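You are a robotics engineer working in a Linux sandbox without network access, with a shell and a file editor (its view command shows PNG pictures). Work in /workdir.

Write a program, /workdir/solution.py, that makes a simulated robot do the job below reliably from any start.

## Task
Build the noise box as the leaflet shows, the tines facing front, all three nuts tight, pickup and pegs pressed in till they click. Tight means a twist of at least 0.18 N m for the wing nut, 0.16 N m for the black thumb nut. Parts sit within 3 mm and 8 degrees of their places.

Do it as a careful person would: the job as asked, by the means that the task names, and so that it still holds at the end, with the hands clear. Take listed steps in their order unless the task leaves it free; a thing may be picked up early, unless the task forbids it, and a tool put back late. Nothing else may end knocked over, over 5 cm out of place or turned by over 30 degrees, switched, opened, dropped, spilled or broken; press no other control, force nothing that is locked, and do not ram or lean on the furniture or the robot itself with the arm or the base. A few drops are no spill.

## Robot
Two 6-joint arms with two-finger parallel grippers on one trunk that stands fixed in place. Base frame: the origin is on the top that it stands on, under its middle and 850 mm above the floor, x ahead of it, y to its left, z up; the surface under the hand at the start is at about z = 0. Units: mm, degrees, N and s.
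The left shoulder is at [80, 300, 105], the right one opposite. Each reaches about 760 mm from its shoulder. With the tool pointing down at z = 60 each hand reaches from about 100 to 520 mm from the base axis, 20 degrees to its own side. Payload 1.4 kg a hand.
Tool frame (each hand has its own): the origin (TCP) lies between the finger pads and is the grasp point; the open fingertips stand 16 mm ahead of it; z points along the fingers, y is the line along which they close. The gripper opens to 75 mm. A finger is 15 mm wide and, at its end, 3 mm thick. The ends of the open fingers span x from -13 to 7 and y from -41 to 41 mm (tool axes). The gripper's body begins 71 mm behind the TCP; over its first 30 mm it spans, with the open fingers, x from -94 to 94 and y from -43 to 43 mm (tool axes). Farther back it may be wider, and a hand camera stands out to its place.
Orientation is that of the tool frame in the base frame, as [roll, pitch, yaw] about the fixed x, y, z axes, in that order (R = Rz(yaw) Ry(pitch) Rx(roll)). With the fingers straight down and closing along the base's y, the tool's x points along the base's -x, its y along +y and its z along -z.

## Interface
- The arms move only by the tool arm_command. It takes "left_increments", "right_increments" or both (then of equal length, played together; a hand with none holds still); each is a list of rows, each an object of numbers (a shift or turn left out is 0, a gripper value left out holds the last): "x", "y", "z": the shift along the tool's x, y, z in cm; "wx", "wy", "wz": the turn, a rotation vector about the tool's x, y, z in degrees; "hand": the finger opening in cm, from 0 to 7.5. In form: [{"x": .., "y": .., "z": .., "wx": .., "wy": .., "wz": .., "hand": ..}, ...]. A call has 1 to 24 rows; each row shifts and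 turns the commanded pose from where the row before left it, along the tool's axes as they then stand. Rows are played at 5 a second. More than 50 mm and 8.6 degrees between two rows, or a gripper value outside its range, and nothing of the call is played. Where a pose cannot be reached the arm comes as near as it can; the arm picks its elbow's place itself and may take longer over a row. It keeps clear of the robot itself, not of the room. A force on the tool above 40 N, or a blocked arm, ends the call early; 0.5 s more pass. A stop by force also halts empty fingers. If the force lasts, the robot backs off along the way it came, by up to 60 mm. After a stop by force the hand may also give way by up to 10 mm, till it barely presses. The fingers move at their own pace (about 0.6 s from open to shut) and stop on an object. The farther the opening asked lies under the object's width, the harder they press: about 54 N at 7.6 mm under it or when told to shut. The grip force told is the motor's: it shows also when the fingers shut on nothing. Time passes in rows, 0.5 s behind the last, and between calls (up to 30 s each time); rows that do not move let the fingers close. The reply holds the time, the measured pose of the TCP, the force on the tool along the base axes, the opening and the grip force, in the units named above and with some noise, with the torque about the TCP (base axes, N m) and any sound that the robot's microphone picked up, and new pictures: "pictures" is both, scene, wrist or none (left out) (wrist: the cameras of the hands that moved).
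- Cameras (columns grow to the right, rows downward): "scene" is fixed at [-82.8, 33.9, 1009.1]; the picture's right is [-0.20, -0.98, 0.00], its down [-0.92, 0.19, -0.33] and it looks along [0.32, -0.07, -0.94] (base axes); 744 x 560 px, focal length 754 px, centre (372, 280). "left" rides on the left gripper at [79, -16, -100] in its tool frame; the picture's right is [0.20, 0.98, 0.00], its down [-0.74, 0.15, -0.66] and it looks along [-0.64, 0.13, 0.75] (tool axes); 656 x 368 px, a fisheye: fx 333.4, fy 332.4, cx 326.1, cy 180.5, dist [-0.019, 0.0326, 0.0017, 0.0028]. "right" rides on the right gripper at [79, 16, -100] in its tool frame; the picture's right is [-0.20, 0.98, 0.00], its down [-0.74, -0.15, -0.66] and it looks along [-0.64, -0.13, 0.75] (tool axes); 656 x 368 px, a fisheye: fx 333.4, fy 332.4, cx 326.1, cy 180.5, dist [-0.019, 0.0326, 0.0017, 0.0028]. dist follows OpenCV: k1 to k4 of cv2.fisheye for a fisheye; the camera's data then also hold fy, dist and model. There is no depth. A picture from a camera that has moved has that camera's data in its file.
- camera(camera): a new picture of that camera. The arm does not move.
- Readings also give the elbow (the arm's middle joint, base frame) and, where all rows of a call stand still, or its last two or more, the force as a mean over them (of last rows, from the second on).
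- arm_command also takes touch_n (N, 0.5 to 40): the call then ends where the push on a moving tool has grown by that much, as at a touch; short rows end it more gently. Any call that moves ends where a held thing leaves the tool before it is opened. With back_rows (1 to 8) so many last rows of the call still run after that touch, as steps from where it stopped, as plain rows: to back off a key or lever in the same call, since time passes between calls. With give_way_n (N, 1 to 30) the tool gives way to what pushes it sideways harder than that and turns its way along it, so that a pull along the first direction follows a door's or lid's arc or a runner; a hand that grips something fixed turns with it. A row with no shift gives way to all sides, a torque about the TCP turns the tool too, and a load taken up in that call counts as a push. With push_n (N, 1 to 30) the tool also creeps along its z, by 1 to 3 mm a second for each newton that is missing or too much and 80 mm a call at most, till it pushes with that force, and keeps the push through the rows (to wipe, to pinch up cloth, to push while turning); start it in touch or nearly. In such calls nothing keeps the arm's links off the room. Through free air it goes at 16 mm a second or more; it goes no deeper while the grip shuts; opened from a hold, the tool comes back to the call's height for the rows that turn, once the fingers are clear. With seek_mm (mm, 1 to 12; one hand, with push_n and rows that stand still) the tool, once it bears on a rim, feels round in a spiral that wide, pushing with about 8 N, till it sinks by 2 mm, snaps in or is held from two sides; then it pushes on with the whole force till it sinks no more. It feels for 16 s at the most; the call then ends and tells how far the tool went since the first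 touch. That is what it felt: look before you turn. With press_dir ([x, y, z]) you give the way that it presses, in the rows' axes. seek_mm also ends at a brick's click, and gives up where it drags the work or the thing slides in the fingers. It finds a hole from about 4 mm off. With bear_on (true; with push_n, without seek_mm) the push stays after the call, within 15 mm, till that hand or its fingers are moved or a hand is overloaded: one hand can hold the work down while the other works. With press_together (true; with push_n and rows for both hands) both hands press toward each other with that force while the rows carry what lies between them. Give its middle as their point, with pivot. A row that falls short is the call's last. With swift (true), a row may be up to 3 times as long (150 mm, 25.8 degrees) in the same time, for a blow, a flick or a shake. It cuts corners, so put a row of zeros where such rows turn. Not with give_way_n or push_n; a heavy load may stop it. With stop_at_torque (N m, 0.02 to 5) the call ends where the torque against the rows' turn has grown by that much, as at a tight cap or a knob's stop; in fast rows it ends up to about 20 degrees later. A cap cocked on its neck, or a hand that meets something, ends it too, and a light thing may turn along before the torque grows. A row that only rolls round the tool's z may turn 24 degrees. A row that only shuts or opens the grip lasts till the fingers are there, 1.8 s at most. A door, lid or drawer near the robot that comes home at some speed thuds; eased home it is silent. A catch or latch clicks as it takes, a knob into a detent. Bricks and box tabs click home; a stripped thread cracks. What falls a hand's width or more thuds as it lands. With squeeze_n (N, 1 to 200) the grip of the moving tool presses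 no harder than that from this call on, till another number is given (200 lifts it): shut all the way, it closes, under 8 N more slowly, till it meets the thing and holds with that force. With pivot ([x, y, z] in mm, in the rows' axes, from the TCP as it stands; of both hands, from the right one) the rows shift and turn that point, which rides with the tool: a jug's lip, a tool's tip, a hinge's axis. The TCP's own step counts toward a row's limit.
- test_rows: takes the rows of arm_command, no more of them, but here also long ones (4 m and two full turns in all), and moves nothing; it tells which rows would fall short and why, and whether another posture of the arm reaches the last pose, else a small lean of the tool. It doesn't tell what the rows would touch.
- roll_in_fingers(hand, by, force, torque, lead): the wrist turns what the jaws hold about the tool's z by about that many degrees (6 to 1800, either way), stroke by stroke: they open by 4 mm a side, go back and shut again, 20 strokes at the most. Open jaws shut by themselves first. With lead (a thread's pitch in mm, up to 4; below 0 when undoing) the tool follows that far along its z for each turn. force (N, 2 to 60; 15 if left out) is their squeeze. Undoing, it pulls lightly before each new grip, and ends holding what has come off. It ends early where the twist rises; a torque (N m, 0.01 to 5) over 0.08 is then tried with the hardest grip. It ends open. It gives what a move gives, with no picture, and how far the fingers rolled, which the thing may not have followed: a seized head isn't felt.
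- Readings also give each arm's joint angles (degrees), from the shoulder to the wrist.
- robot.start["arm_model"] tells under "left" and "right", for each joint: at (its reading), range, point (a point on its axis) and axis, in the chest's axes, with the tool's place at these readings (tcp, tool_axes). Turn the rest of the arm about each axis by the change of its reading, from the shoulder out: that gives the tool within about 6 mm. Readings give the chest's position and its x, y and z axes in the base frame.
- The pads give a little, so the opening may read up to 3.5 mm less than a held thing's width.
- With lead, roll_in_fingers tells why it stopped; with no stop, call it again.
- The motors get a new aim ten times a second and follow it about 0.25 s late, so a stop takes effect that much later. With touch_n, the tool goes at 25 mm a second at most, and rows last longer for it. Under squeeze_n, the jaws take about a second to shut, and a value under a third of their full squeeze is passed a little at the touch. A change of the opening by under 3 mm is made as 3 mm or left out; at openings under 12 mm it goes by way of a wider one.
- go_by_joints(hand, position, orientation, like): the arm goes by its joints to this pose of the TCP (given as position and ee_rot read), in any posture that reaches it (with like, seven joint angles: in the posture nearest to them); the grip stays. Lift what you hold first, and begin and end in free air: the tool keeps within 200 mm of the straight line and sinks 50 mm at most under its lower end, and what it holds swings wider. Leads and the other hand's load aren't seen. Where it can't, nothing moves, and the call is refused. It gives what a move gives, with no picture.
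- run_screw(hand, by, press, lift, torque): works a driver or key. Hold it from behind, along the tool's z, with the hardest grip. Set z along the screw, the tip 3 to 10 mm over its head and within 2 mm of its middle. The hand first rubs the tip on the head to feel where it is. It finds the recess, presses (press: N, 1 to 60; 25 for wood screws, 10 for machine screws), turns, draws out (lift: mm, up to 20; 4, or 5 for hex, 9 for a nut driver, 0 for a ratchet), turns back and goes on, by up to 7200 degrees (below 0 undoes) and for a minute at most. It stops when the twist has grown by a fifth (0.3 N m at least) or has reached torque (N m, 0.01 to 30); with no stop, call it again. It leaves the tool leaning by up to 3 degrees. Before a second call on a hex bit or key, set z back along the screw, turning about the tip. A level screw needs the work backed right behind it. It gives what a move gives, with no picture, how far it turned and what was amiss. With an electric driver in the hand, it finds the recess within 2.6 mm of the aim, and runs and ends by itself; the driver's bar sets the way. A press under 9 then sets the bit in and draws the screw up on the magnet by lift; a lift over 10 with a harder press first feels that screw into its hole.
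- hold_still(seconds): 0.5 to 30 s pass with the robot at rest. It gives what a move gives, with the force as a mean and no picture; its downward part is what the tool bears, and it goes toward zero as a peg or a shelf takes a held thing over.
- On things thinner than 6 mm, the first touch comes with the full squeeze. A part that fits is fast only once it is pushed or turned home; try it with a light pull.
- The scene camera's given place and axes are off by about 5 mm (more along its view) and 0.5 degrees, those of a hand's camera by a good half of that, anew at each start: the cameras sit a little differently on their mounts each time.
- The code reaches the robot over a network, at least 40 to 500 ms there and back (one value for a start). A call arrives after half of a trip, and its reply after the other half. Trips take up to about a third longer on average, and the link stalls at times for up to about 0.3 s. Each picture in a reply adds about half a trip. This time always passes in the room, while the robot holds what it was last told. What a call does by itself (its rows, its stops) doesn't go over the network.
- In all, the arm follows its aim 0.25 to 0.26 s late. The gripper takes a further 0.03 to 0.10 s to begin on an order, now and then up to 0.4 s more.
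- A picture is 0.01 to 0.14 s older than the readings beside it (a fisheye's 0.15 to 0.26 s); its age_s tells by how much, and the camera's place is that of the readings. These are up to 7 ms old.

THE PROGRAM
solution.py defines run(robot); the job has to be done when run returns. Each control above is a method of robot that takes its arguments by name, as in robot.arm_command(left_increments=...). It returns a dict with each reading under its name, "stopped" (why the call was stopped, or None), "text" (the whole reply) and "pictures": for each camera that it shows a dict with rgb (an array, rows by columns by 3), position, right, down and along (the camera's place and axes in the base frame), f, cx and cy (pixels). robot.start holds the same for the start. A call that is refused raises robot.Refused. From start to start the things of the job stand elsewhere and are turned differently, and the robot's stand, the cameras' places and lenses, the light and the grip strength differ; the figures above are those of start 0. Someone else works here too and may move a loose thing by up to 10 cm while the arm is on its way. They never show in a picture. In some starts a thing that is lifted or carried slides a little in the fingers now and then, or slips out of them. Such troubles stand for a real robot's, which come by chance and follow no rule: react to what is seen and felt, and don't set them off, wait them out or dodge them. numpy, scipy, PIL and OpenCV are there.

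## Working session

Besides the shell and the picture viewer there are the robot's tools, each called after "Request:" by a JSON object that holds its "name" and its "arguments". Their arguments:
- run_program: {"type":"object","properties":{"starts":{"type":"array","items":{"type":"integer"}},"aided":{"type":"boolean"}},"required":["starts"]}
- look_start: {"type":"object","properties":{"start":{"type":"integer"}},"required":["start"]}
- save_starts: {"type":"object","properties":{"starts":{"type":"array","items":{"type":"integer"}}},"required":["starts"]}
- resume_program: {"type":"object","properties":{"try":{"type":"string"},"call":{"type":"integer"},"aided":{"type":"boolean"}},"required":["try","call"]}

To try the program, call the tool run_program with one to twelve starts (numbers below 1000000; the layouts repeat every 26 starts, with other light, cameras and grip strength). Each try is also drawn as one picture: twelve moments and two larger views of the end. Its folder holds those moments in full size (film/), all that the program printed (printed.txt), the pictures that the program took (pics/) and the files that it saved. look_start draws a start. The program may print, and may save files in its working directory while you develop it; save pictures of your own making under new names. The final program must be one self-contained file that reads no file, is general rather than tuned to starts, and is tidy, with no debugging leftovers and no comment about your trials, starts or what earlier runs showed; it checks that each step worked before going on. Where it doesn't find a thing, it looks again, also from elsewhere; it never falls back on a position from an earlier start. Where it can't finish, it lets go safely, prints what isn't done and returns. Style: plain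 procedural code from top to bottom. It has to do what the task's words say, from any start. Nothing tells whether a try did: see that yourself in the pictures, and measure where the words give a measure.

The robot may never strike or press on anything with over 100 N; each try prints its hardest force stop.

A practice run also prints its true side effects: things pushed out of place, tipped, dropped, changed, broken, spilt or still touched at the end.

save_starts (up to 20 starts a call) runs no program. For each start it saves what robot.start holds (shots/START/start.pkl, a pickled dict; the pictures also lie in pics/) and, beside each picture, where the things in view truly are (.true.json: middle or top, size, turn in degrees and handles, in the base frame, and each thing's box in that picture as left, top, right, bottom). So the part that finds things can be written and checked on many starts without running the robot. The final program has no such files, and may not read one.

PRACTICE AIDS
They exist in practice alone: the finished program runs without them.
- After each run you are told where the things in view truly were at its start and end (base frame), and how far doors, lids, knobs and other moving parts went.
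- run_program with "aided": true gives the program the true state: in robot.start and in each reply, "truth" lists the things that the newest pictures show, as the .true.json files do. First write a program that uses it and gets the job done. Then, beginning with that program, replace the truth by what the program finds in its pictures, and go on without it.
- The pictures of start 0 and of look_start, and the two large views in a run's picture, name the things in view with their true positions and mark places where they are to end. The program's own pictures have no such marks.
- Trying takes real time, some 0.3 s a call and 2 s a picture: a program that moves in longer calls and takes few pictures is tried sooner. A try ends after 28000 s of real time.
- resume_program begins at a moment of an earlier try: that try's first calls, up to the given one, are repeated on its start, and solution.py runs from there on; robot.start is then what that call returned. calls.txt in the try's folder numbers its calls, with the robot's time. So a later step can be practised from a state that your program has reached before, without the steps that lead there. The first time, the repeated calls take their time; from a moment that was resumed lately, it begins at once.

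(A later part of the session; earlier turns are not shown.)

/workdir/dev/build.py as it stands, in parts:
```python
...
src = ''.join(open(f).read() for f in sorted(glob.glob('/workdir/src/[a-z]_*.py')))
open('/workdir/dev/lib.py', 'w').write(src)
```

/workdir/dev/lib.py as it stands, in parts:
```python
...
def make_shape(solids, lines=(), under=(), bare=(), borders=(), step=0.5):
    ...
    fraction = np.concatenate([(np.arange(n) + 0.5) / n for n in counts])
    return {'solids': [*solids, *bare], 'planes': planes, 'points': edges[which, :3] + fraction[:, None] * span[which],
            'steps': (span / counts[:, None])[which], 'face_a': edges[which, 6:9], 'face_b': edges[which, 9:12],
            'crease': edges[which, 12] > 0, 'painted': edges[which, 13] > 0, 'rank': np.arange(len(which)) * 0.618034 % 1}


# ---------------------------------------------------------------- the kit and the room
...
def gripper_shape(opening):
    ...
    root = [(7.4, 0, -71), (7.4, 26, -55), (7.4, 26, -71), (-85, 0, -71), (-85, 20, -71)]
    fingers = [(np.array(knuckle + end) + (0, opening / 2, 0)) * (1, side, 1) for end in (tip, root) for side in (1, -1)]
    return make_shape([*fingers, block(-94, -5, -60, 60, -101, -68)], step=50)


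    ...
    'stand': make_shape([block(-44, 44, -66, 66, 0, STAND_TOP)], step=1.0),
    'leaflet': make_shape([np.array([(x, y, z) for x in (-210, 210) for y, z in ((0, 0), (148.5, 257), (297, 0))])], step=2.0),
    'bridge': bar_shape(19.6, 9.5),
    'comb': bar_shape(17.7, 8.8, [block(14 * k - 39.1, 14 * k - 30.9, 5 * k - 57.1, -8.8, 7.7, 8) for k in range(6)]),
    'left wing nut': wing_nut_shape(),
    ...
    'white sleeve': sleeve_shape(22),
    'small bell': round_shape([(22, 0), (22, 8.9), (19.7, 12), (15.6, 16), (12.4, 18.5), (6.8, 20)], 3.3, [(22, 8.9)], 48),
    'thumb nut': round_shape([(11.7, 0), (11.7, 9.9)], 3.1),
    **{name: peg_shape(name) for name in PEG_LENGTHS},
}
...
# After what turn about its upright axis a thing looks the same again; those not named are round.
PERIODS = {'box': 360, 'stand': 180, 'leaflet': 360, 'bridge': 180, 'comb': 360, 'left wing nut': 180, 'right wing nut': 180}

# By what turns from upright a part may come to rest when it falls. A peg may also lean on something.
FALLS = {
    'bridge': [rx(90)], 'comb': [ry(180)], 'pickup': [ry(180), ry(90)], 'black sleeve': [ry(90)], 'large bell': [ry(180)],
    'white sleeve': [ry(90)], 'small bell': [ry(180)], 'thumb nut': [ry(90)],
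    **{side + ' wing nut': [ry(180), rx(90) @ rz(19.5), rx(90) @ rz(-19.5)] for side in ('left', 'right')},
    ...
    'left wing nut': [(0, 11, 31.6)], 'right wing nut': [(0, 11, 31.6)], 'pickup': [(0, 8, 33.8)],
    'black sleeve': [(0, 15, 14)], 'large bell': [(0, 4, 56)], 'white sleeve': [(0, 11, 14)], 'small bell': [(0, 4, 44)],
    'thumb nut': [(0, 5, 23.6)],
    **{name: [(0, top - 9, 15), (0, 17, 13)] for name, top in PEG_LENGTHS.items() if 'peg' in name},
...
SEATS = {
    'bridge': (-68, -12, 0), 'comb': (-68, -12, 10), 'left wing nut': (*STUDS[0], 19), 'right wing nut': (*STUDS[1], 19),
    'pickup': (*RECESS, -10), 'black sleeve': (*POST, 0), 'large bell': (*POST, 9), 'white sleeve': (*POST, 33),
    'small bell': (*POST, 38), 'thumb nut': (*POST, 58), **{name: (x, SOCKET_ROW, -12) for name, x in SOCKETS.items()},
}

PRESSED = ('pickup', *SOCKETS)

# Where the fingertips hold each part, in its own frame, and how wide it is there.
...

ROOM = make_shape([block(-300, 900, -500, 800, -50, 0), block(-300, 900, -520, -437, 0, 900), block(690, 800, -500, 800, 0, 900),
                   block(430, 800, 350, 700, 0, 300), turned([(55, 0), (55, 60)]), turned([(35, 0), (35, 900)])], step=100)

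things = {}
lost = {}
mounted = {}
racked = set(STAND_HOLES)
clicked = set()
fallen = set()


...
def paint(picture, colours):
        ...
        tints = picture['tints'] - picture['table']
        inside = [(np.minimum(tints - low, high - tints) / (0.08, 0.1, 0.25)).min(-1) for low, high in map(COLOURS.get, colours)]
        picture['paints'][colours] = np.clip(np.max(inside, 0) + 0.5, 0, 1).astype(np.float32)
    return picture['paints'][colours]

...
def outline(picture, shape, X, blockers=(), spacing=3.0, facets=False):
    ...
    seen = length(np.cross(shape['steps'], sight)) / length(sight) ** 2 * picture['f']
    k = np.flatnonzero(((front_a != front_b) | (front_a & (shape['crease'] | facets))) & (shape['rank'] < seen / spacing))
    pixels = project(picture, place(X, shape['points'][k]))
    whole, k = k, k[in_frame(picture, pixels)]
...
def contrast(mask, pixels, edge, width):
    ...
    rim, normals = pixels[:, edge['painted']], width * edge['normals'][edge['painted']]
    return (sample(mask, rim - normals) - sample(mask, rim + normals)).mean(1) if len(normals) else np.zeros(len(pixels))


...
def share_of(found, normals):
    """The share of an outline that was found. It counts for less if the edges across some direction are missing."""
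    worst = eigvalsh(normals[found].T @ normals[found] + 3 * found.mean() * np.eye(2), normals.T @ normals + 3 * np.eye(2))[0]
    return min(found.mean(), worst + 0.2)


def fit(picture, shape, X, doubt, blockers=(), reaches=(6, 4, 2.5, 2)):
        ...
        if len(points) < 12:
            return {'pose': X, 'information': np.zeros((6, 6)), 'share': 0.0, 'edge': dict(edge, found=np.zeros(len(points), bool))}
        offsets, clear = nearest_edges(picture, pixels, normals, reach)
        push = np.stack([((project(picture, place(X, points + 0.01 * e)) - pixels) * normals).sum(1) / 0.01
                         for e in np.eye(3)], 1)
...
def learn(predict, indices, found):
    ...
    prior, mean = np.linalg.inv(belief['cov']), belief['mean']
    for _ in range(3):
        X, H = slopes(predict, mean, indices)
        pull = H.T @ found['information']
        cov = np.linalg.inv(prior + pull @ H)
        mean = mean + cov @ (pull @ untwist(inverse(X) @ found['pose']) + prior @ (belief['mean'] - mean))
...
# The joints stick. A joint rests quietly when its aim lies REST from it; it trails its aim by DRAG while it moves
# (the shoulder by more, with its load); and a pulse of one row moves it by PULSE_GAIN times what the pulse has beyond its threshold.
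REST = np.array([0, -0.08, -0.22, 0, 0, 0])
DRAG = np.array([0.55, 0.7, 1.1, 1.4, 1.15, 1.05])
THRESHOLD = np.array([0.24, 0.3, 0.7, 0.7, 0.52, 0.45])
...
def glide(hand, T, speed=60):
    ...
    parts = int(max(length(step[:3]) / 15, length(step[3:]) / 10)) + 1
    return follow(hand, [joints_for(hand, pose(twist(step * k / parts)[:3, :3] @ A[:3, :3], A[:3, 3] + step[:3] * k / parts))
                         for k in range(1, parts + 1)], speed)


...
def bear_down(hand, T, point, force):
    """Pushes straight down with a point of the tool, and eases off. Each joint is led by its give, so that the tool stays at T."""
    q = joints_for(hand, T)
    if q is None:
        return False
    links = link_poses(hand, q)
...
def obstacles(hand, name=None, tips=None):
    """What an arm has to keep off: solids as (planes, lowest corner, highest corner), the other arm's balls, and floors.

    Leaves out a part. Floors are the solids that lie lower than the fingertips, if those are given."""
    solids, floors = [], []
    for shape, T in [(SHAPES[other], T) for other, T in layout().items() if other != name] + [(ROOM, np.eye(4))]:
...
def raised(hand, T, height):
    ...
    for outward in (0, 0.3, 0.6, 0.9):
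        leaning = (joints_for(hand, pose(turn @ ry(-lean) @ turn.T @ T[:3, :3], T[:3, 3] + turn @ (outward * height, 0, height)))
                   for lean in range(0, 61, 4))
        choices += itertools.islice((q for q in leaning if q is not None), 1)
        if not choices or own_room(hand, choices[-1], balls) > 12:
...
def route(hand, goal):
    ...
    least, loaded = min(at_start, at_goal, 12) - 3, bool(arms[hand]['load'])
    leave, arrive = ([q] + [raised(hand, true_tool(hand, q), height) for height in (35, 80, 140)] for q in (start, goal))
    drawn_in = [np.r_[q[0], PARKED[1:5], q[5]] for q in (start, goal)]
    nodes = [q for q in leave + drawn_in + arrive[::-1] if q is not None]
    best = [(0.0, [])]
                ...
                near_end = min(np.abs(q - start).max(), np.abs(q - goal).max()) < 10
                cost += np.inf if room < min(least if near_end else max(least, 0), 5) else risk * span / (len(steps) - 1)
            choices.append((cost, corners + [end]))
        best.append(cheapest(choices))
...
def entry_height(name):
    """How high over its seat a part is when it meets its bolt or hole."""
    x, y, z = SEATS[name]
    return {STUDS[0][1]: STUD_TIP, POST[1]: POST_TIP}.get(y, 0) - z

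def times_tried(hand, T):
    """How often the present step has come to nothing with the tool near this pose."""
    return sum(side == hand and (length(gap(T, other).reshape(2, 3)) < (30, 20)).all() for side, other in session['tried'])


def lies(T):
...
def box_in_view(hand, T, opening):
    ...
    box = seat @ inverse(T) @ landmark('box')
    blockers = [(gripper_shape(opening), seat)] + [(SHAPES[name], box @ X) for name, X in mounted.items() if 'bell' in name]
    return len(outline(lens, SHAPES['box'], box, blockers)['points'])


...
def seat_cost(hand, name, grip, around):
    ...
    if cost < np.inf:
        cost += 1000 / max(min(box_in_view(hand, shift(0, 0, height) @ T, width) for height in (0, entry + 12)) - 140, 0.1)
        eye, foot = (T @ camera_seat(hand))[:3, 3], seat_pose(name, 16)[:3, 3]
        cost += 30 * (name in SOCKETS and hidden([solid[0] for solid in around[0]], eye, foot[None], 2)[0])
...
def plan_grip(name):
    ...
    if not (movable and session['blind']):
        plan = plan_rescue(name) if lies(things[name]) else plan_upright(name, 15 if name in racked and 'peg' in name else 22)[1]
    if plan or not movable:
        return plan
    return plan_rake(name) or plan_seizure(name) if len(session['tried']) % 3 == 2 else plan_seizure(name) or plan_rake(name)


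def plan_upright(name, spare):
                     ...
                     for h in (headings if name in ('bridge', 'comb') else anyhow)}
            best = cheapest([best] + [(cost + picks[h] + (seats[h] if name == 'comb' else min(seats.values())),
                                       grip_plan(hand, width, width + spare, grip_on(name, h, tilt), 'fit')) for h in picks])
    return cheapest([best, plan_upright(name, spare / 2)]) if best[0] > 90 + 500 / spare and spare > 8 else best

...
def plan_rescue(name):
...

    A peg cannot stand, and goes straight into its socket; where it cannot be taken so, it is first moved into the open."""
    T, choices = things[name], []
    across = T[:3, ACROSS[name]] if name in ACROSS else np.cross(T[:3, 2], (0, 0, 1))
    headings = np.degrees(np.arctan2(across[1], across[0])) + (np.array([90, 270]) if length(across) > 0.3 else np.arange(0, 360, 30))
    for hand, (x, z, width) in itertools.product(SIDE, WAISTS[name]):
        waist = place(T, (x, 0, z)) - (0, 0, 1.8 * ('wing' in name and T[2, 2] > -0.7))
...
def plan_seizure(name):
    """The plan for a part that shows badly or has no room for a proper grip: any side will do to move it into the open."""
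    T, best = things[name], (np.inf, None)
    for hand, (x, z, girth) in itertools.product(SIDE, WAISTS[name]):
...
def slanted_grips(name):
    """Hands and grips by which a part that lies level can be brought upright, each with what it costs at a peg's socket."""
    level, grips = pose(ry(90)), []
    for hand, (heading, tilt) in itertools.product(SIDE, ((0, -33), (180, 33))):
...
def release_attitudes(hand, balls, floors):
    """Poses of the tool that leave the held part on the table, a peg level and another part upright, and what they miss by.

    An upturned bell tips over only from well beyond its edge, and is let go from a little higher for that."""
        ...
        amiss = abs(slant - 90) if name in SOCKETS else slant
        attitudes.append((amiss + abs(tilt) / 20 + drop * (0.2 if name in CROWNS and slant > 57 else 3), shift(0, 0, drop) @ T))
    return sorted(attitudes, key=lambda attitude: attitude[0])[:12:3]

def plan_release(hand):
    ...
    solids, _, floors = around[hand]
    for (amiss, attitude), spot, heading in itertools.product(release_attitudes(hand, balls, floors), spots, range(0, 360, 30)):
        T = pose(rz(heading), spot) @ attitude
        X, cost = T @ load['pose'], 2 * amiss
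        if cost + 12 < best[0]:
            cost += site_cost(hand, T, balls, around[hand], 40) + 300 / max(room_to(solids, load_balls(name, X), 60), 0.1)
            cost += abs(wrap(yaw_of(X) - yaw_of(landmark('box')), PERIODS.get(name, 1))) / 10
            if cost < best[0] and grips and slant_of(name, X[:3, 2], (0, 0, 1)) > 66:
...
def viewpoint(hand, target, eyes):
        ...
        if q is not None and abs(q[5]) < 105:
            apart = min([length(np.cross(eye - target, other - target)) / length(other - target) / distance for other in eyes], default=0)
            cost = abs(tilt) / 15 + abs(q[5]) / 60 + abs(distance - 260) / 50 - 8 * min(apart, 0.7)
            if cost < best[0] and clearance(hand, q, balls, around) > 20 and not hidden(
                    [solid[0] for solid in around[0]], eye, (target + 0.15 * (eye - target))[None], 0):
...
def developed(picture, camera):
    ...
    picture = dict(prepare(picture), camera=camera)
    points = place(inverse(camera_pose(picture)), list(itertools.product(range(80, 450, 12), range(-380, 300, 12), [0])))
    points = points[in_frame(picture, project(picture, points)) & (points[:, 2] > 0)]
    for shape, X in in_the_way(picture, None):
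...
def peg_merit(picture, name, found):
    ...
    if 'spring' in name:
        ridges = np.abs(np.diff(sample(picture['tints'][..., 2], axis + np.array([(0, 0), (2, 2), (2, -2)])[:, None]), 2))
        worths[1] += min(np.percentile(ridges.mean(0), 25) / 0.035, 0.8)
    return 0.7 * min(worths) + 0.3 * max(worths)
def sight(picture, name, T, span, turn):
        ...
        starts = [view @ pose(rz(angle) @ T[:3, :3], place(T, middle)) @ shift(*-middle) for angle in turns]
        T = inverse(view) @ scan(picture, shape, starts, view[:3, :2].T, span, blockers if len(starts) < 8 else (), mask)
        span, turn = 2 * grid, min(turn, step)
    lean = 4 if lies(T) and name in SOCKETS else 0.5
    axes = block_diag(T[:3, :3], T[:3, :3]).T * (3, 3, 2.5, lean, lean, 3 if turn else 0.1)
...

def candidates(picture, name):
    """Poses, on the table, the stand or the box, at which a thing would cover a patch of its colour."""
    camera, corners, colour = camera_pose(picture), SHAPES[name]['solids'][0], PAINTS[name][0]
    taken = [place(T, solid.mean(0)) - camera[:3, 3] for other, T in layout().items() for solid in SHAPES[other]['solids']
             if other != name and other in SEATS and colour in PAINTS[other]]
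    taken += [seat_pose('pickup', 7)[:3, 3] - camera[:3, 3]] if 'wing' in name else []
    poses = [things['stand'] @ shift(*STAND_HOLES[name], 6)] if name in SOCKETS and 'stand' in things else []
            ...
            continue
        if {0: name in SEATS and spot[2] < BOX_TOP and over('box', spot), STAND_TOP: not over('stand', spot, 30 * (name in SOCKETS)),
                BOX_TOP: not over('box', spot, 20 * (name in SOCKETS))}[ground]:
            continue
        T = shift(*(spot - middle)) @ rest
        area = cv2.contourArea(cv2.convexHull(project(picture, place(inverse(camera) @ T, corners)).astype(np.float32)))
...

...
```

```bash
cat > /tmp/e.py <<'E'
from sub import *
sub('b_shapes',
"""    return {'solids': [*solids, *bare], 'planes': planes, 'points': edges[which, :3] + fraction[:, None] * span[which],
            'steps': (span / counts[:, None])[which], 'face_a': edges[which, 6:9], 'face_b': edges[which, 9:12],
            'crease': edges[which, 12] > 0, 'painted': edges[which, 13] > 0, 'rank': np.arange(len(which)) * 0.618034 % 1}
""",
"""    return {'solids': [*solids, *bare], 'planes': planes, 'points': edges[which, :3] + fraction[:, None] * span[which],
            'steps': (span / counts[:, None])[which], 'face_a': edges[which, 6:9], 'face_b': edges[which, 9:12],
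            'crease': edges[which, 12] > 0, 'painted': edges[which, 13] > 0,
            'rank': np.arange(len(which)) * 0.618034 % 1}
""")
sub('c_parts',
"""    fingers = [(np.array(knuckle + end) + (0, opening / 2, 0)) * (1, side, 1) for end in (tip, root) for side in (1, -1)]
""",
"""    fingers = [(np.array(knuckle + end) + (0, opening / 2, 0)) * (1, side, 1)
               for end in (tip, root) for side in (1, -1)]
""",
"""    'leaflet': make_shape([np.array([(x, y, z) for x in (-210, 210) for y, z in ((0, 0), (148.5, 257), (297, 0))])], step=2.0),
""",
"""    'leaflet': make_shape([np.array([(x, y, z) for x in (-210, 210) for y, z in ((0, 0), (148.5, 257), (297, 0))])],
                          step=2.0),
""",
"""(12.4, 18.5), (6.8, 20)], 3.3, [(22, 8.9)], 48),
""",
"""(12.4, 18.5), (6.8, 20)], 3.3,
                              [(22, 8.9)], 48),
""",
"""PERIODS = {'box': 360, 'stand': 180, 'leaflet': 360, 'bridge': 180, 'comb': 360, 'left wing nut': 180, 'right wing nut': 180}
""",
"""PERIODS = {
    'box': 360, 'stand': 180, 'leaflet': 360, 'bridge': 180, 'comb': 360, 'left wing nut': 180, 'right wing nut': 180,
}
""",
"""'black sleeve': [ry(90)], 'large bell': [ry(180)],
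    'white sleeve': [ry(90)],""",
"""'black sleeve': [ry(90)],
    'large bell': [ry(180)], 'white sleeve': [ry(90)],""",
"""'white sleeve': [(0, 11, 14)], 'small bell': [(0, 4, 44)],
    'thumb nut': [(0, 5, 23.6)],""",
"""'white sleeve': [(0, 11, 14)],
    'small bell': [(0, 4, 44)], 'thumb nut': [(0, 5, 23.6)],""",
"""    'bridge': (-68, -12, 0), 'comb': (-68, -12, 10), 'left wing nut': (*STUDS[0], 19), 'right wing nut': (*STUDS[1], 19),
    'pickup': (*RECESS, -10), 'black sleeve': (*POST, 0), 'large bell': (*POST, 9), 'white sleeve': (*POST, 33),
    'small bell': (*POST, 38), 'thumb nut': (*POST, 58), **{name: (x, SOCKET_ROW, -12) for name, x in SOCKETS.items()},
""",
"""    'bridge': (-68, -12, 0), 'comb': (-68, -12, 10),
    'left wing nut': (*STUDS[0], 19), 'right wing nut': (*STUDS[1], 19),
    'pickup': (*RECESS, -10),
    'black sleeve': (*POST, 0), 'large bell': (*POST, 9), 'white sleeve': (*POST, 33), 'small bell': (*POST, 38),
    'thumb nut': (*POST, 58),
    **{name: (x, SOCKET_ROW, -12) for name, x in SOCKETS.items()},
""",
"""ROOM = make_shape([block(-300, 900, -500, 800, -50, 0), block(-300, 900, -520, -437, 0, 900), block(690, 800, -500, 800, 0, 900),
                   block(430, 800, 350, 700, 0, 300), turned([(55, 0), (55, 60)]), turned([(35, 0), (35, 900)])], step=100)

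things = {}
lost = {}
mounted = {}
racked = set(STAND_HOLES)
clicked = set()
fallen = set()
""",
"""# What the arms keep off besides the kit: the table, two walls, the things on the side table and the robot's own post.
ROOM = make_shape([block(-300, 900, -500, 800, -50, 0), block(-300, 900, -520, -437, 0, 900),
                   block(690, 800, -500, 800, 0, 900), block(430, 800, 350, 700, 0, 300),
                   turned([(55, 0), (55, 60)]), turned([(35, 0), (35, 900)])], step=100)

things = {}                  # the poses of loose things
lost = {}                    # the last poses of things that have to be found again
mounted = {}                 # the poses of fitted parts, in the box's frame
racked = set(STAND_HOLES)    # the pegs that are in the stand
clicked = set()              # the parts that have clicked home
fallen = set()               # the parts that may have fallen over
""",
"PRESSED = ('pickup', *SOCKETS)", "# The parts that click home.\nPRESSED = ('pickup', *SOCKETS)")
sub('d_vision',
"""        inside = [(np.minimum(tints - low, high - tints) / (0.08, 0.1, 0.25)).min(-1) for low, high in map(COLOURS.get, colours)]
""",
"""        inside = [(np.minimum(tints - low, high - tints) / (0.08, 0.1, 0.25)).min(-1)
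                  for low, high in map(COLOURS.get, colours)]
""",
"""    k = np.flatnonzero(((front_a != front_b) | (front_a & (shape['crease'] | facets))) & (shape['rank'] < seen / spacing))
""",
"""    showing = (front_a != front_b) | (front_a & (shape['crease'] | facets))
    k = np.flatnonzero(showing & (shape['rank'] < seen / spacing))
""",
"""    return (sample(mask, rim - normals) - sample(mask, rim + normals)).mean(1) if len(normals) else np.zeros(len(pixels))
""",
"""    if not len(normals):
        return np.zeros(len(pixels))
    return (sample(mask, rim - normals) - sample(mask, rim + normals)).mean(1)
""",
"""    worst = eigvalsh(normals[found].T @ normals[found] + 3 * found.mean() * np.eye(2), normals.T @ normals + 3 * np.eye(2))[0]
""",
"""    worst = eigvalsh(normals[found].T @ normals[found] + 3 * found.mean() * np.eye(2),
                     normals.T @ normals + 3 * np.eye(2))[0]
""",
"""            return {'pose': X, 'information': np.zeros((6, 6)), 'share': 0.0, 'edge': dict(edge, found=np.zeros(len(points), bool))}
""",
"""            return {'pose': X, 'information': np.zeros((6, 6)), 'share': 0.0,
                    'edge': dict(edge, found=np.zeros(len(points), bool))}
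""")
sub('f_motion',
"""# (the shoulder by more, with its load); and a pulse of one row moves it by PULSE_GAIN times what the pulse has beyond its threshold.
""",
"""# (the shoulder by more, with its load); and a pulse of one row moves it by PULSE_GAIN times what the pulse has
# beyond its THRESHOLD. SOFTNESS is its give in degrees for a N m, and SCATTER the error of a small move.
""",
"""    return follow(hand, [joints_for(hand, pose(twist(step * k / parts)[:3, :3] @ A[:3, :3], A[:3, 3] + step[:3] * k / parts))
                         for k in range(1, parts + 1)], speed)
""",
"""    poses = [pose(twist(step * k / parts)[:3, :3] @ A[:3, :3], A[:3, 3] + step[:3] * k / parts)
             for k in range(1, parts + 1)]
    return follow(hand, [joints_for(hand, X) for X in poses], speed)
""",
'''    """Pushes straight down with a point of the tool, and eases off. Each joint is led by its give, so that the tool stays at T."""
''',
'''    """Pushes straight down with a point of the tool, and eases off.

    Each joint is led by its give, so that the tool stays at pose T."""
''')
sub('g_planning',
'''    """What an arm has to keep off: solids as (planes, lowest corner, highest corner), the other arm's balls, and floors.

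    Leaves out a part. Floors are the solids that lie lower than the fingertips, if those are given."""
''',
'''    """What an arm has to keep off, but for one part: solids, the other arm's balls, and floors.

    A solid is its planes and its lowest and highest corner. Floors are the solids under the fingertips, if given."""
''',
"""        leaning = (joints_for(hand, pose(turn @ ry(-lean) @ turn.T @ T[:3, :3], T[:3, 3] + turn @ (outward * height, 0, height)))
                   for lean in range(0, 61, 4))
""",
"""        point = T[:3, 3] + turn @ (outward * height, 0, height)
        leaning = (joints_for(hand, pose(turn @ ry(-lean) @ turn.T @ T[:3, :3], point)) for lean in range(0, 61, 4))
""",
"""    leave, arrive = ([q] + [raised(hand, true_tool(hand, q), height) for height in (35, 80, 140)] for q in (start, goal))
""",
"""    leave, arrive = ([q] + [raised(hand, true_tool(hand, q), height) for height in (35, 80, 140)]
                     for q in (start, goal))
""",
"""                cost += np.inf if room < min(least if near_end else max(least, 0), 5) else risk * span / (len(steps) - 1)
""",
"""                blocked = room < min(least if near_end else max(least, 0), 5)
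                cost += np.inf if blocked else risk * span / (len(steps) - 1)
""",
"""    return sum(side == hand and (length(gap(T, other).reshape(2, 3)) < (30, 20)).all() for side, other in session['tried'])
""",
"""    return sum(side == hand and (length(gap(T, other).reshape(2, 3)) < (30, 20)).all()
               for side, other in session['tried'])
""",
"""    blockers = [(gripper_shape(opening), seat)] + [(SHAPES[name], box @ X) for name, X in mounted.items() if 'bell' in name]
    return len(outline(lens, SHAPES['box'], box, blockers)['points'])
""",
"""    bells = [(SHAPES[name], box @ X) for name, X in mounted.items() if 'bell' in name]
    return len(outline(lens, SHAPES['box'], box, [(gripper_shape(opening), seat), *bells])['points'])
""",
"""        cost += 1000 / max(min(box_in_view(hand, shift(0, 0, height) @ T, width) for height in (0, entry + 12)) - 140, 0.1)
""",
"""        in_view = min(box_in_view(hand, shift(0, 0, height) @ T, width) for height in (0, entry + 12))
        cost += 1000 / max(in_view - 140, 0.1)
""",
"""        plan = plan_rescue(name) if lies(things[name]) else plan_upright(name, 15 if name in racked and 'peg' in name else 22)[1]
    if plan or not movable:
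        return plan
    return plan_rake(name) or plan_seizure(name) if len(session['tried']) % 3 == 2 else plan_seizure(name) or plan_rake(name)
""",
"""        spare = 15 if name in racked and 'peg' in name else 22
        plan = plan_rescue(name) if lies(things[name]) else plan_upright(name, spare)[1]
    if plan or not movable:
        return plan
    first, second = (plan_rake, plan_seizure) if len(session['tried']) % 3 == 2 else (plan_seizure, plan_rake)
    return first(name) or second(name)
""",
"""            best = cheapest([best] + [(cost + picks[h] + (seats[h] if name == 'comb' else min(seats.values())),
                                       grip_plan(hand, width, width + spare, grip_on(name, h, tilt), 'fit')) for h in picks])
""",
"""            for h in picks:
                plan = grip_plan(hand, width, width + spare, grip_on(name, h, tilt), 'fit')
                best = cheapest([best, (cost + picks[h] + (seats[h] if name == 'comb' else min(seats.values())), plan)])
""",
'''    A peg cannot stand, and goes straight into its socket; where it cannot be taken so, it is first moved into the open."""
''',
'''    A peg cannot stand, and goes straight into its socket; where it cannot be taken so, it is first moved."""
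''',
"""    headings = np.degrees(np.arctan2(across[1], across[0])) + (np.array([90, 270]) if length(across) > 0.3 else np.arange(0, 360, 30))
""",
"""    turns = np.array([90, 270]) if length(across) > 0.3 else np.arange(0, 360, 30)
    headings = np.degrees(np.arctan2(across[1], across[0])) + turns
""",
'''    """The plan for a part that shows badly or has no room for a proper grip: any side will do to move it into the open."""
''',
'''    """The plan for a part that shows badly or has no room for a proper grip: any side will do to move it."""
''',
'''    """Hands and grips by which a part that lies level can be brought upright, each with what it costs at a peg's socket."""
''',
'''    """Hands and grips by which a part that lies level can be brought upright, with their costs at a peg's socket."""
''',
'''    """Poses of the tool that leave the held part on the table, a peg level and another part upright, and what they miss by.
''',
'''    """Poses of the tool that leave the held part on the table, a peg level and another part upright, with costs.
''',
"""        attitudes.append((amiss + abs(tilt) / 20 + drop * (0.2 if name in CROWNS and slant > 57 else 3), shift(0, 0, drop) @ T))
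""",
"""        cost = amiss + abs(tilt) / 20 + drop * (0.2 if name in CROWNS and slant > 57 else 3)
        attitudes.append((cost, shift(0, 0, drop) @ T))
""",
"""    for (amiss, attitude), spot, heading in itertools.product(release_attitudes(hand, balls, floors), spots, range(0, 360, 30)):
""",
"""    attitudes = release_attitudes(hand, balls, floors)
    for (amiss, attitude), spot, heading in itertools.product(attitudes, spots, range(0, 360, 30)):
""",
"""            cost += site_cost(hand, T, balls, around[hand], 40) + 300 / max(room_to(solids, load_balls(name, X), 60), 0.1)
""",
"""            room = room_to(solids, load_balls(name, X), 60)
            cost += site_cost(hand, T, balls, around[hand], 40) + 300 / max(room, 0.1)
""",
"""            apart = min([length(np.cross(eye - target, other - target)) / length(other - target) / distance for other in eyes], default=0)
""",
"""            apart = min([length(np.cross(eye - target, other - target)) / length(other - target) / distance
                         for other in eyes], default=0)
""",
"""    x, y, z = SEATS[name]
    return {STUDS""", """    _, y, z = SEATS[name]
    return {STUDS""")
swap('g_planning', 'plan_rake', '''
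def way_out(name, middle):
    """In which direction, and how far, a part is best drawn away from what it lies against; a peg goes sideways."""
    T, choices = things[name], []
    solids = [solid for solid in obstacles('left', name)[0] if solid[2][2] > middle[2]]
    ways = np.degrees(np.arctan2(T[1, 2], T[0, 2])) + np.arange(0, 360, 180 if name in SOCKETS else 15)
    for way, far in itertools.product(ways, (20, 30, 40)):
        stops = [shift(*rz(way)[:, 1] * far * share) @ T for share in (0.5, 1, 1)]
        choices.append((sum(room_to(solids, load_balls(name, X), 30) for X in stops), way, far))
    return max(choices)[1:]


def plan_rake(name):
    """The plan for a part that lies against something: shut fingers come down on its back and draw it away."""
    T, best = things[name], (np.inf, None)
    middle = place(T, (0, 0, (SHAPES[name]['points'][:, 2].max() + 10 * (name in SOCKETS)) / 2))
    way, far = way_out(name, middle)
    strip, draw, leans = strip_across(name, middle, way), rz(way)[:, 1] * far, (0, 18, -18, 28, -28, 38, -38)
    rear, top = strip[:, 1].min(), strip[:, 2].max()
    for hand in SIDE:
        around, balls = obstacles(hand, name, middle), hand_balls(hand, 0)
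        for back, heading, roll, tilt in itertools.product((rear - 4, rear, rear / 3), range(0, 360, 30), leans, leans):
            cost = 6 * (back - rear + 4) + (tilt / 12) ** 2 + (roll / 12) ** 2
            tool = rolled(tool_pose((0, 0, 0), way + heading, tilt), roll)
            corners = place(tool, balls[:12, :3])
            lowest = corners[corners[:, 2] < corners[:, 2].min() + 1].mean(0)
            tool = shift(*(middle + rz(way) @ (0, back, top - 2) - lowest)) @ tool
            for X in (tool, shift(*0.6 * draw) @ tool):
                cost += site_cost(hand, X, balls, around, 30) if cost + 8 < best[0] else np.inf
            best = cheapest([best, (cost, dict(grip_plan(hand, 0, 0, inverse(T) @ tool, 'rake'), draw=draw))])
    return best[1]
''')
sub('h_finding',
"""    points = place(inverse(camera_pose(picture)), list(itertools.product(range(80, 450, 12), range(-380, 300, 12), [0])))
""",
"""    table = list(itertools.product(range(80, 450, 12), range(-380, 300, 12), [0]))
    points = place(inverse(camera_pose(picture)), table)
""",
"""        ridges = np.abs(np.diff(sample(picture['tints'][..., 2], axis + np.array([(0, 0), (2, 2), (2, -2)])[:, None]), 2))
""",
"""        lines = axis + np.array([(0, 0), (2, 2), (2, -2)])[:, None]
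        ridges = np.abs(np.diff(sample(picture['tints'][..., 2], lines), 2))
""",
"""        T = inverse(view) @ scan(picture, shape, starts, view[:3, :2].T, span, blockers if len(starts) < 8 else (), mask)
        span, turn = 2 * grid, min(turn, step)
""",
"""        X = scan(picture, shape, starts, view[:3, :2].T, span, blockers if len(starts) < 8 else (), mask)
        T, span, turn = inverse(view) @ X, 2 * grid, min(turn, step)
""",
"""    taken = [place(T, solid.mean(0)) - camera[:3, 3] for other, T in layout().items() for solid in SHAPES[other]['solids']
             if other != name and other in SEATS and colour in PAINTS[other]]
""",
"""    taken = [place(T, solid.mean(0)) - camera[:3, 3] for other, T in layout().items()
             for solid in SHAPES[other]['solids'] if other != name and other in SEATS and colour in PAINTS[other]]
""",
"""        if {0: name in SEATS and spot[2] < BOX_TOP and over('box', spot), STAND_TOP: not over('stand', spot, 30 * (name in SOCKETS)),
                BOX_TOP: not over('box', spot, 20 * (name in SOCKETS))}[ground]:
            continue
""",
"""        if not has_ground(name, spot, ground):
            continue
""",
"""def candidates(picture, name):""",
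'''def has_ground(name, middle, ground):
    """Whether a thing with its middle at that point could rest on the ground of that height. A peg may overhang it."""
    if ground == 0:
        return not (name in SEATS and middle[2] < BOX_TOP and over('box', middle))
    support, overhang = ('stand', 30) if ground == STAND_TOP else ('box', 20)
    return over(support, middle, overhang * (name in SOCKETS))


def candidates(picture, name):''',
"""    return dict(picture, paints={}, table=picture['table'] + (cv2.medianBlur(levels, 61)[..., None] / 100 - 1) * (0, 0, 1))
""",
"""    shade = cv2.medianBlur(levels, 61)[..., None] / 100 - 1
    return dict(picture, paints={}, table=picture['table'] + shade * (0, 0, 1))
""",
'''    """The pose at which a picture most likely shows a thing, and its merit. One that is cut off is no more than a hint."""
''',
'''    """The pose at which a picture most likely shows a thing, and its merit. One that is cut off is only a hint."""
''',
"""        set_landmark('box', max(both, key=lambda found: found[1] - 0.03 * found[0][1, 0])[0], (9, 9, 0.01, 0.01, 0.01, 1.5))
""",
"""        T = max(both, key=lambda found: found[1] - 0.03 * found[0][1, 0])[0]
        set_landmark('box', T, (9, 9, 0.01, 0.01, 0.01, 1.5))
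""",
"""        heads = {name: place(inverse(camera_pose(picture)) @ S, (*STAND_HOLES[name], PEG_LENGTHS[name] - 2)) for name in racked}
""",
"""        X = inverse(camera_pose(picture)) @ S
        heads = {name: place(X, (*STAND_HOLES[name], PEG_LENGTHS[name] - 2)) for name in racked}
""")
sub('i_seeing',
"""        X = scan(picture, shape, [X @ twist(np.r_[0, 0, step]) for step in itertools.product(depths, leans, leans, turns)],
                 true_camera(hand)[:2, :3], min(3 * spread[:2].max() + 3, 60), blockers, paint(picture, PAINTS[name]))
""",
"""        starts = [X @ twist(np.r_[0, 0, step]) for step in itertools.product(depths, leans, leans, turns)]
        span = min(3 * spread[:2].max() + 3, 60)
        X = scan(picture, shape, starts, true_camera(hand)[:2, :3], span, blockers, paint(picture, PAINTS[name]))
""",
"""    gain = ((slid['edge']['found'] - 1 / 3).sum() - (found['edge']['found'] - 1 / 3).sum()) / max(len(found['edge']['found']), 20)
""",
"""    if_slid, if_not = slid['edge']['found'], found['edge']['found']
    gain = ((if_slid - 1 / 3).sum() - (if_not - 1 / 3).sum()) / max(len(if_not), 20)
""",
"""    starts = [box @ mounted[name] @ twist(np.r_[0, 0, step]) for step in itertools.product(range(-height, height + 1), leans, leans, turns)]
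""",
"""    steps = itertools.product(range(-height, height + 1), leans, leans, turns)
    starts = [box @ mounted[name] @ twist(np.r_[0, 0, step]) for step in steps]
""")
sub('j_steps',
'''    """A picture of a point from a free hand, with a new eye that is added to the list. None if there is no such view."""
''',
'''    """A picture of a point from a free hand, with a new eye that is added to the list; None if there is none."""
''',
'''    """The pose on which two sightings (eye, pose, merit) of a part agree; None if they do not, or come from one side."""
''',
'''    """The pose on which two sightings (eye, pose, merit) of a part, from different sides, agree; else None."""
''',
"""        T = pose(rz(np.degrees(np.arctan2(y, x))) @ ry(np.degrees(np.arctan2(np.hypot(x, y), z))), foot) @ shift(*-ends[0])
""",
"""        R = rz(np.degrees(np.arctan2(y, x))) @ ry(np.degrees(np.arctan2(np.hypot(x, y), z)))
        T = pose(R, foot) @ shift(*-ends[0])
""",
"""    if height > 6:
        need(glide(hand, shift(0, 0, height) @ true_tool(hand))
             or holds(hand) and follow(hand, [raised(hand, true_tool(hand), height)], 60), f'the {name} cannot be lifted')
""",
"""    if height > 6 and not glide(hand, shift(0, 0, height) @ true_tool(hand)):
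        need(holds(hand), f'the {name} has slipped out')
        need(follow(hand, [raised(hand, true_tool(hand), height)], 60), f'the {name} cannot be lifted')

""",
"""        T, hole = true_tool(hand, q - shoulder_step(hand, q, height + 1.5)), place(load['pose'], (0, 0, CROWNS.get(load['name'], 0)))
""",
"""        T = true_tool(hand, q - shoulder_step(hand, q, height + 1.5))
        hole = place(load['pose'], (0, 0, CROWNS.get(load['name'], 0)))
""",
'''    """Corrects the held part's distance from the camera, which pictures tell badly, by the height at which it has landed."""
''',
'''    """Corrects the held part's distance from the camera, which pictures tell badly, by the height of its landing."""
''',
"""    need(travel(hand, raised(hand, tool_over_seat(hand, entry + crown + 12), 0)), f'the {name} did not get to its place')
""",
"""    goal = raised(hand, tool_over_seat(hand, entry + crown + 12), 0)
    need(travel(hand, goal), f'the {name} did not get to its place')
""",
"""    if not (follow(hand, swing(hand, start, name, range(-6, -200, -6), -6), 200, stop_at_torque=0.12) and twist_of(hand) < 0.2):
        for q in swing(hand, true_tool(hand), name, range(-6, -200, -6), -8):
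            play(hand, [q + REST] * 3)
            tight = twist_of(hand) > (0.42 if 'wing' in name else 0.34)
""",
"""    ran_free = follow(hand, swing(hand, start, name, range(-6, -200, -6), -6), 200, stop_at_torque=0.12)
    if not (ran_free and twist_of(hand) < 0.2):
        for q in swing(hand, true_tool(hand), name, range(-6, -200, -6), -8):
            play(hand, [q + REST] * 3)
            tight = twist_of(hand) > TIGHT[name]
""",
"""def swing(hand, T, name, angles, rise=0):""",
"""# The twist (N m) that the wrist reads at a tight nut: what the nut needs, and a margin for the joint's friction.
TIGHT = {'left wing nut': 0.42, 'right wing nut': 0.42, 'thumb nut': 0.34}


def swing(hand, T, name, angles, rise=0):""",
"""    _, side, heading = max((len(swing(side, nut_grip(name, heading), name, range(0, -200, -10))) + 3 * (side == hand), side, heading)
                           for side in SIDE for heading in ((0, 180) if 'wing' in name else range(0, 360, 20)))
    back = swing(side, nut_grip(name, heading), name, range(0, -200, -10), 8)
""",
"""    stroke, headings = range(0, -200, -10), (0, 180) if 'wing' in name else range(0, 360, 20)
    _, side, heading = max((len(swing(side, nut_grip(name, heading), name, stroke)) + 3 * (side == hand), side, heading)
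                           for side in SIDE for heading in headings)
    back = swing(side, nut_grip(name, heading), name, stroke, 8)
""",
"""    need(look_at_mounted(side, name, 2, 12) or look_at_mounted(side, name, 6, 90), f'the {name} is not seen on its bolt')
""",
"""    seen = look_at_mounted(side, name, 2, 12) or look_at_mounted(side, name, 6, 90)
    need(seen, f'the {name} is not seen on its bolt')
""",
"""def fetch(name):""",
'''def leave_below(hand):
    """Lowers the held part where it is, till it touches something, and lets go of it."""
    T = true_tool(hand)
    height = place(T, carried_balls(hand)[:, :3])[:, 2].min()
    follow(hand, [raised(hand, shift(0, 0, -height) @ T, 0)], 40, touch_n=15)
    arms[hand]['load'] = None
    set_fingers(hand, min(arms[hand]['opening'] + 15, 75))


def fetch(name):''')
sub('k_run',
"""    for _ in range(3):
        try:
            return recover(name, 0)
""",
"""    for count in range(4):
        try:
            for hand in SIDE:
                if arms[hand]['load'] and count > 1:
                    leave_below(hand)
            return recover(name, 0)
""",
"""def run(robot):
""",
'''def run(robot):
    """Fits the parts in the leaflet's order. A peg that fails holds up nothing, and is tried again at the end."""
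''')
E
cd /workdir/dev && PYTHONPATH=.:$PYTHONPATH python3 /tmp/e.py && python3 build.py && awk 'length>120 {print FNR": "$0}' lib.py; python3 - <<'E'
import re
s=open('/workdir/dev/lib.py').read()
L=s.split('\n')
for i,l in enumerate(L):
    if (l.startswith('def ') or l.startswith('@') or l.startswith('# ---')) and not L[i-1].startswith('@'):
        n=0
        while L[i-1-n]=='' : n+=1
        if n!=2: print(i+1,n,l,'|',L[i-1-n][:50])
print(len(L), repr(s[-60:]))
E
```

```text
18 1 # ---------------------------------------------------------------- poses | from scipy.spatial.transform import Rotation
20 1 def rx(a): | # ------------------------------------------------
143 1 def project(picture, points): | # ------------------------------------------------
179 1 def block(x0, x1, y0, y1, z0, z1): | # ------------------------------------------------
1312 1 def camera_pose(picture): | # ------------------------------------------------
1548 1 def convinces(picture, name, found): | # ------------------------------------------------
1983 3 def set_aside(hand): |         need(follow(hand, [raised(hand, true_tool(
2025 1 def tool_over_seat(hand, height): | # ------------------------------------------------
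2363 "', '.join(steps) if steps else 'The noise box is built.')\n\n\n"
```

```bash
cd /workdir/dev && cat > build.py <<'E'
import glob, re
src = ''.join(open(f).read() for f in sorted(glob.glob('/workdir/src/[a-z]_*.py')))
src = re.sub(r'\n+(# -{20})', r'\n\n\n\1', src)
src = re.sub(r'\n{4,}', '\n\n\n', src).rstrip('\n') + '\n'
open('/workdir/dev/lib.py', 'w').write(src)
E
python3 build.py; cat > eq.py <<'E'
import sys, numpy as np, lib
from rec import *
R = Replay(sys.argv[1]); worst = [0]
class Check:
    Refused = R.Refused; start = R.start
    def __getattr__(s, name):
        def call(**kw):
            r = getattr(R, name)(**kw); old = R.R[R.n][1]
            def flat(x): return [v for k in x for v in flat(x[k])] if isinstance(x, dict) else [v for a in x for v in flat(a)] if isinstance(x, (list, tuple)) else [] if isinstance(x, str) else [float(x)]
            a, b = flat(kw), flat(old)
            d = np.abs(np.subtract(a, b)).max() if len(a) == len(b) and a else 0 if len(a) == len(b) else 99
            if d > worst[0]: worst[0] = d; print('call', R.n, name, 'diff', d, flush=True)
            return r
        return call
try: lib.run(Check())
except End as e: print('END', e)
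print('calls', R.n, len(R.R) - 1, 'worst', worst)
E
export OMP_NUM_THREADS=1; (time python3 eq.py 041_start187) > /tmp/eq1.txt 2>&1 & (python3 eq.py 041_start183 > /tmp/eq2.txt 2>&1); wait; tail -15 /tmp/eq1.txt /tmp/eq2.txt 2>/dev/null || (tail -n 15 /tmp/eq1.txt; tail -n 15 /tmp/eq2.txt)
```

```text
left wing nut: the fingers missed the left wing nut
The noise box is built.
calls 984 984 worst [0]

real	2m19.219s
user	2m17.992s
sys	0m0.244s
pickup: the pickup is no longer in its place
The noise box is built.
calls 974 974 worst [0]
```

```bash
cd /workdir && cp dev/lib.py solution.py && cp -r src src_v042 && head -20 solution.py && grep -n "open(\|import " solution.py
```

```text
"""Builds the noise box with two soft arms, guided by the cameras on the hands.

Lengths are in mm and angles in degrees. A pose is a 4 x 4 matrix. "Read" poses are those that the motors report;
all other poses are true ones, from a model of the arms that is corrected with every picture.
"""
import copy
import functools
import itertools
import re

import cv2
import numpy as np
from scipy.linalg import block_diag, eigvalsh
from scipy.spatial import ConvexHull
from scipy.spatial.distance import cdist
from scipy.spatial.transform import Rotation


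# ---------------------------------------------------------------- poses

6:import copy
7:import functools
8:import itertools
9:import re
11:import cv2
12:import numpy as np
13:from scipy.linalg import block_diag, eigvalsh
14:from scipy.spatial import ConvexHull
15:from scipy.spatial.distance import cdist
16:from scipy.spatial.transform import Rotation
```

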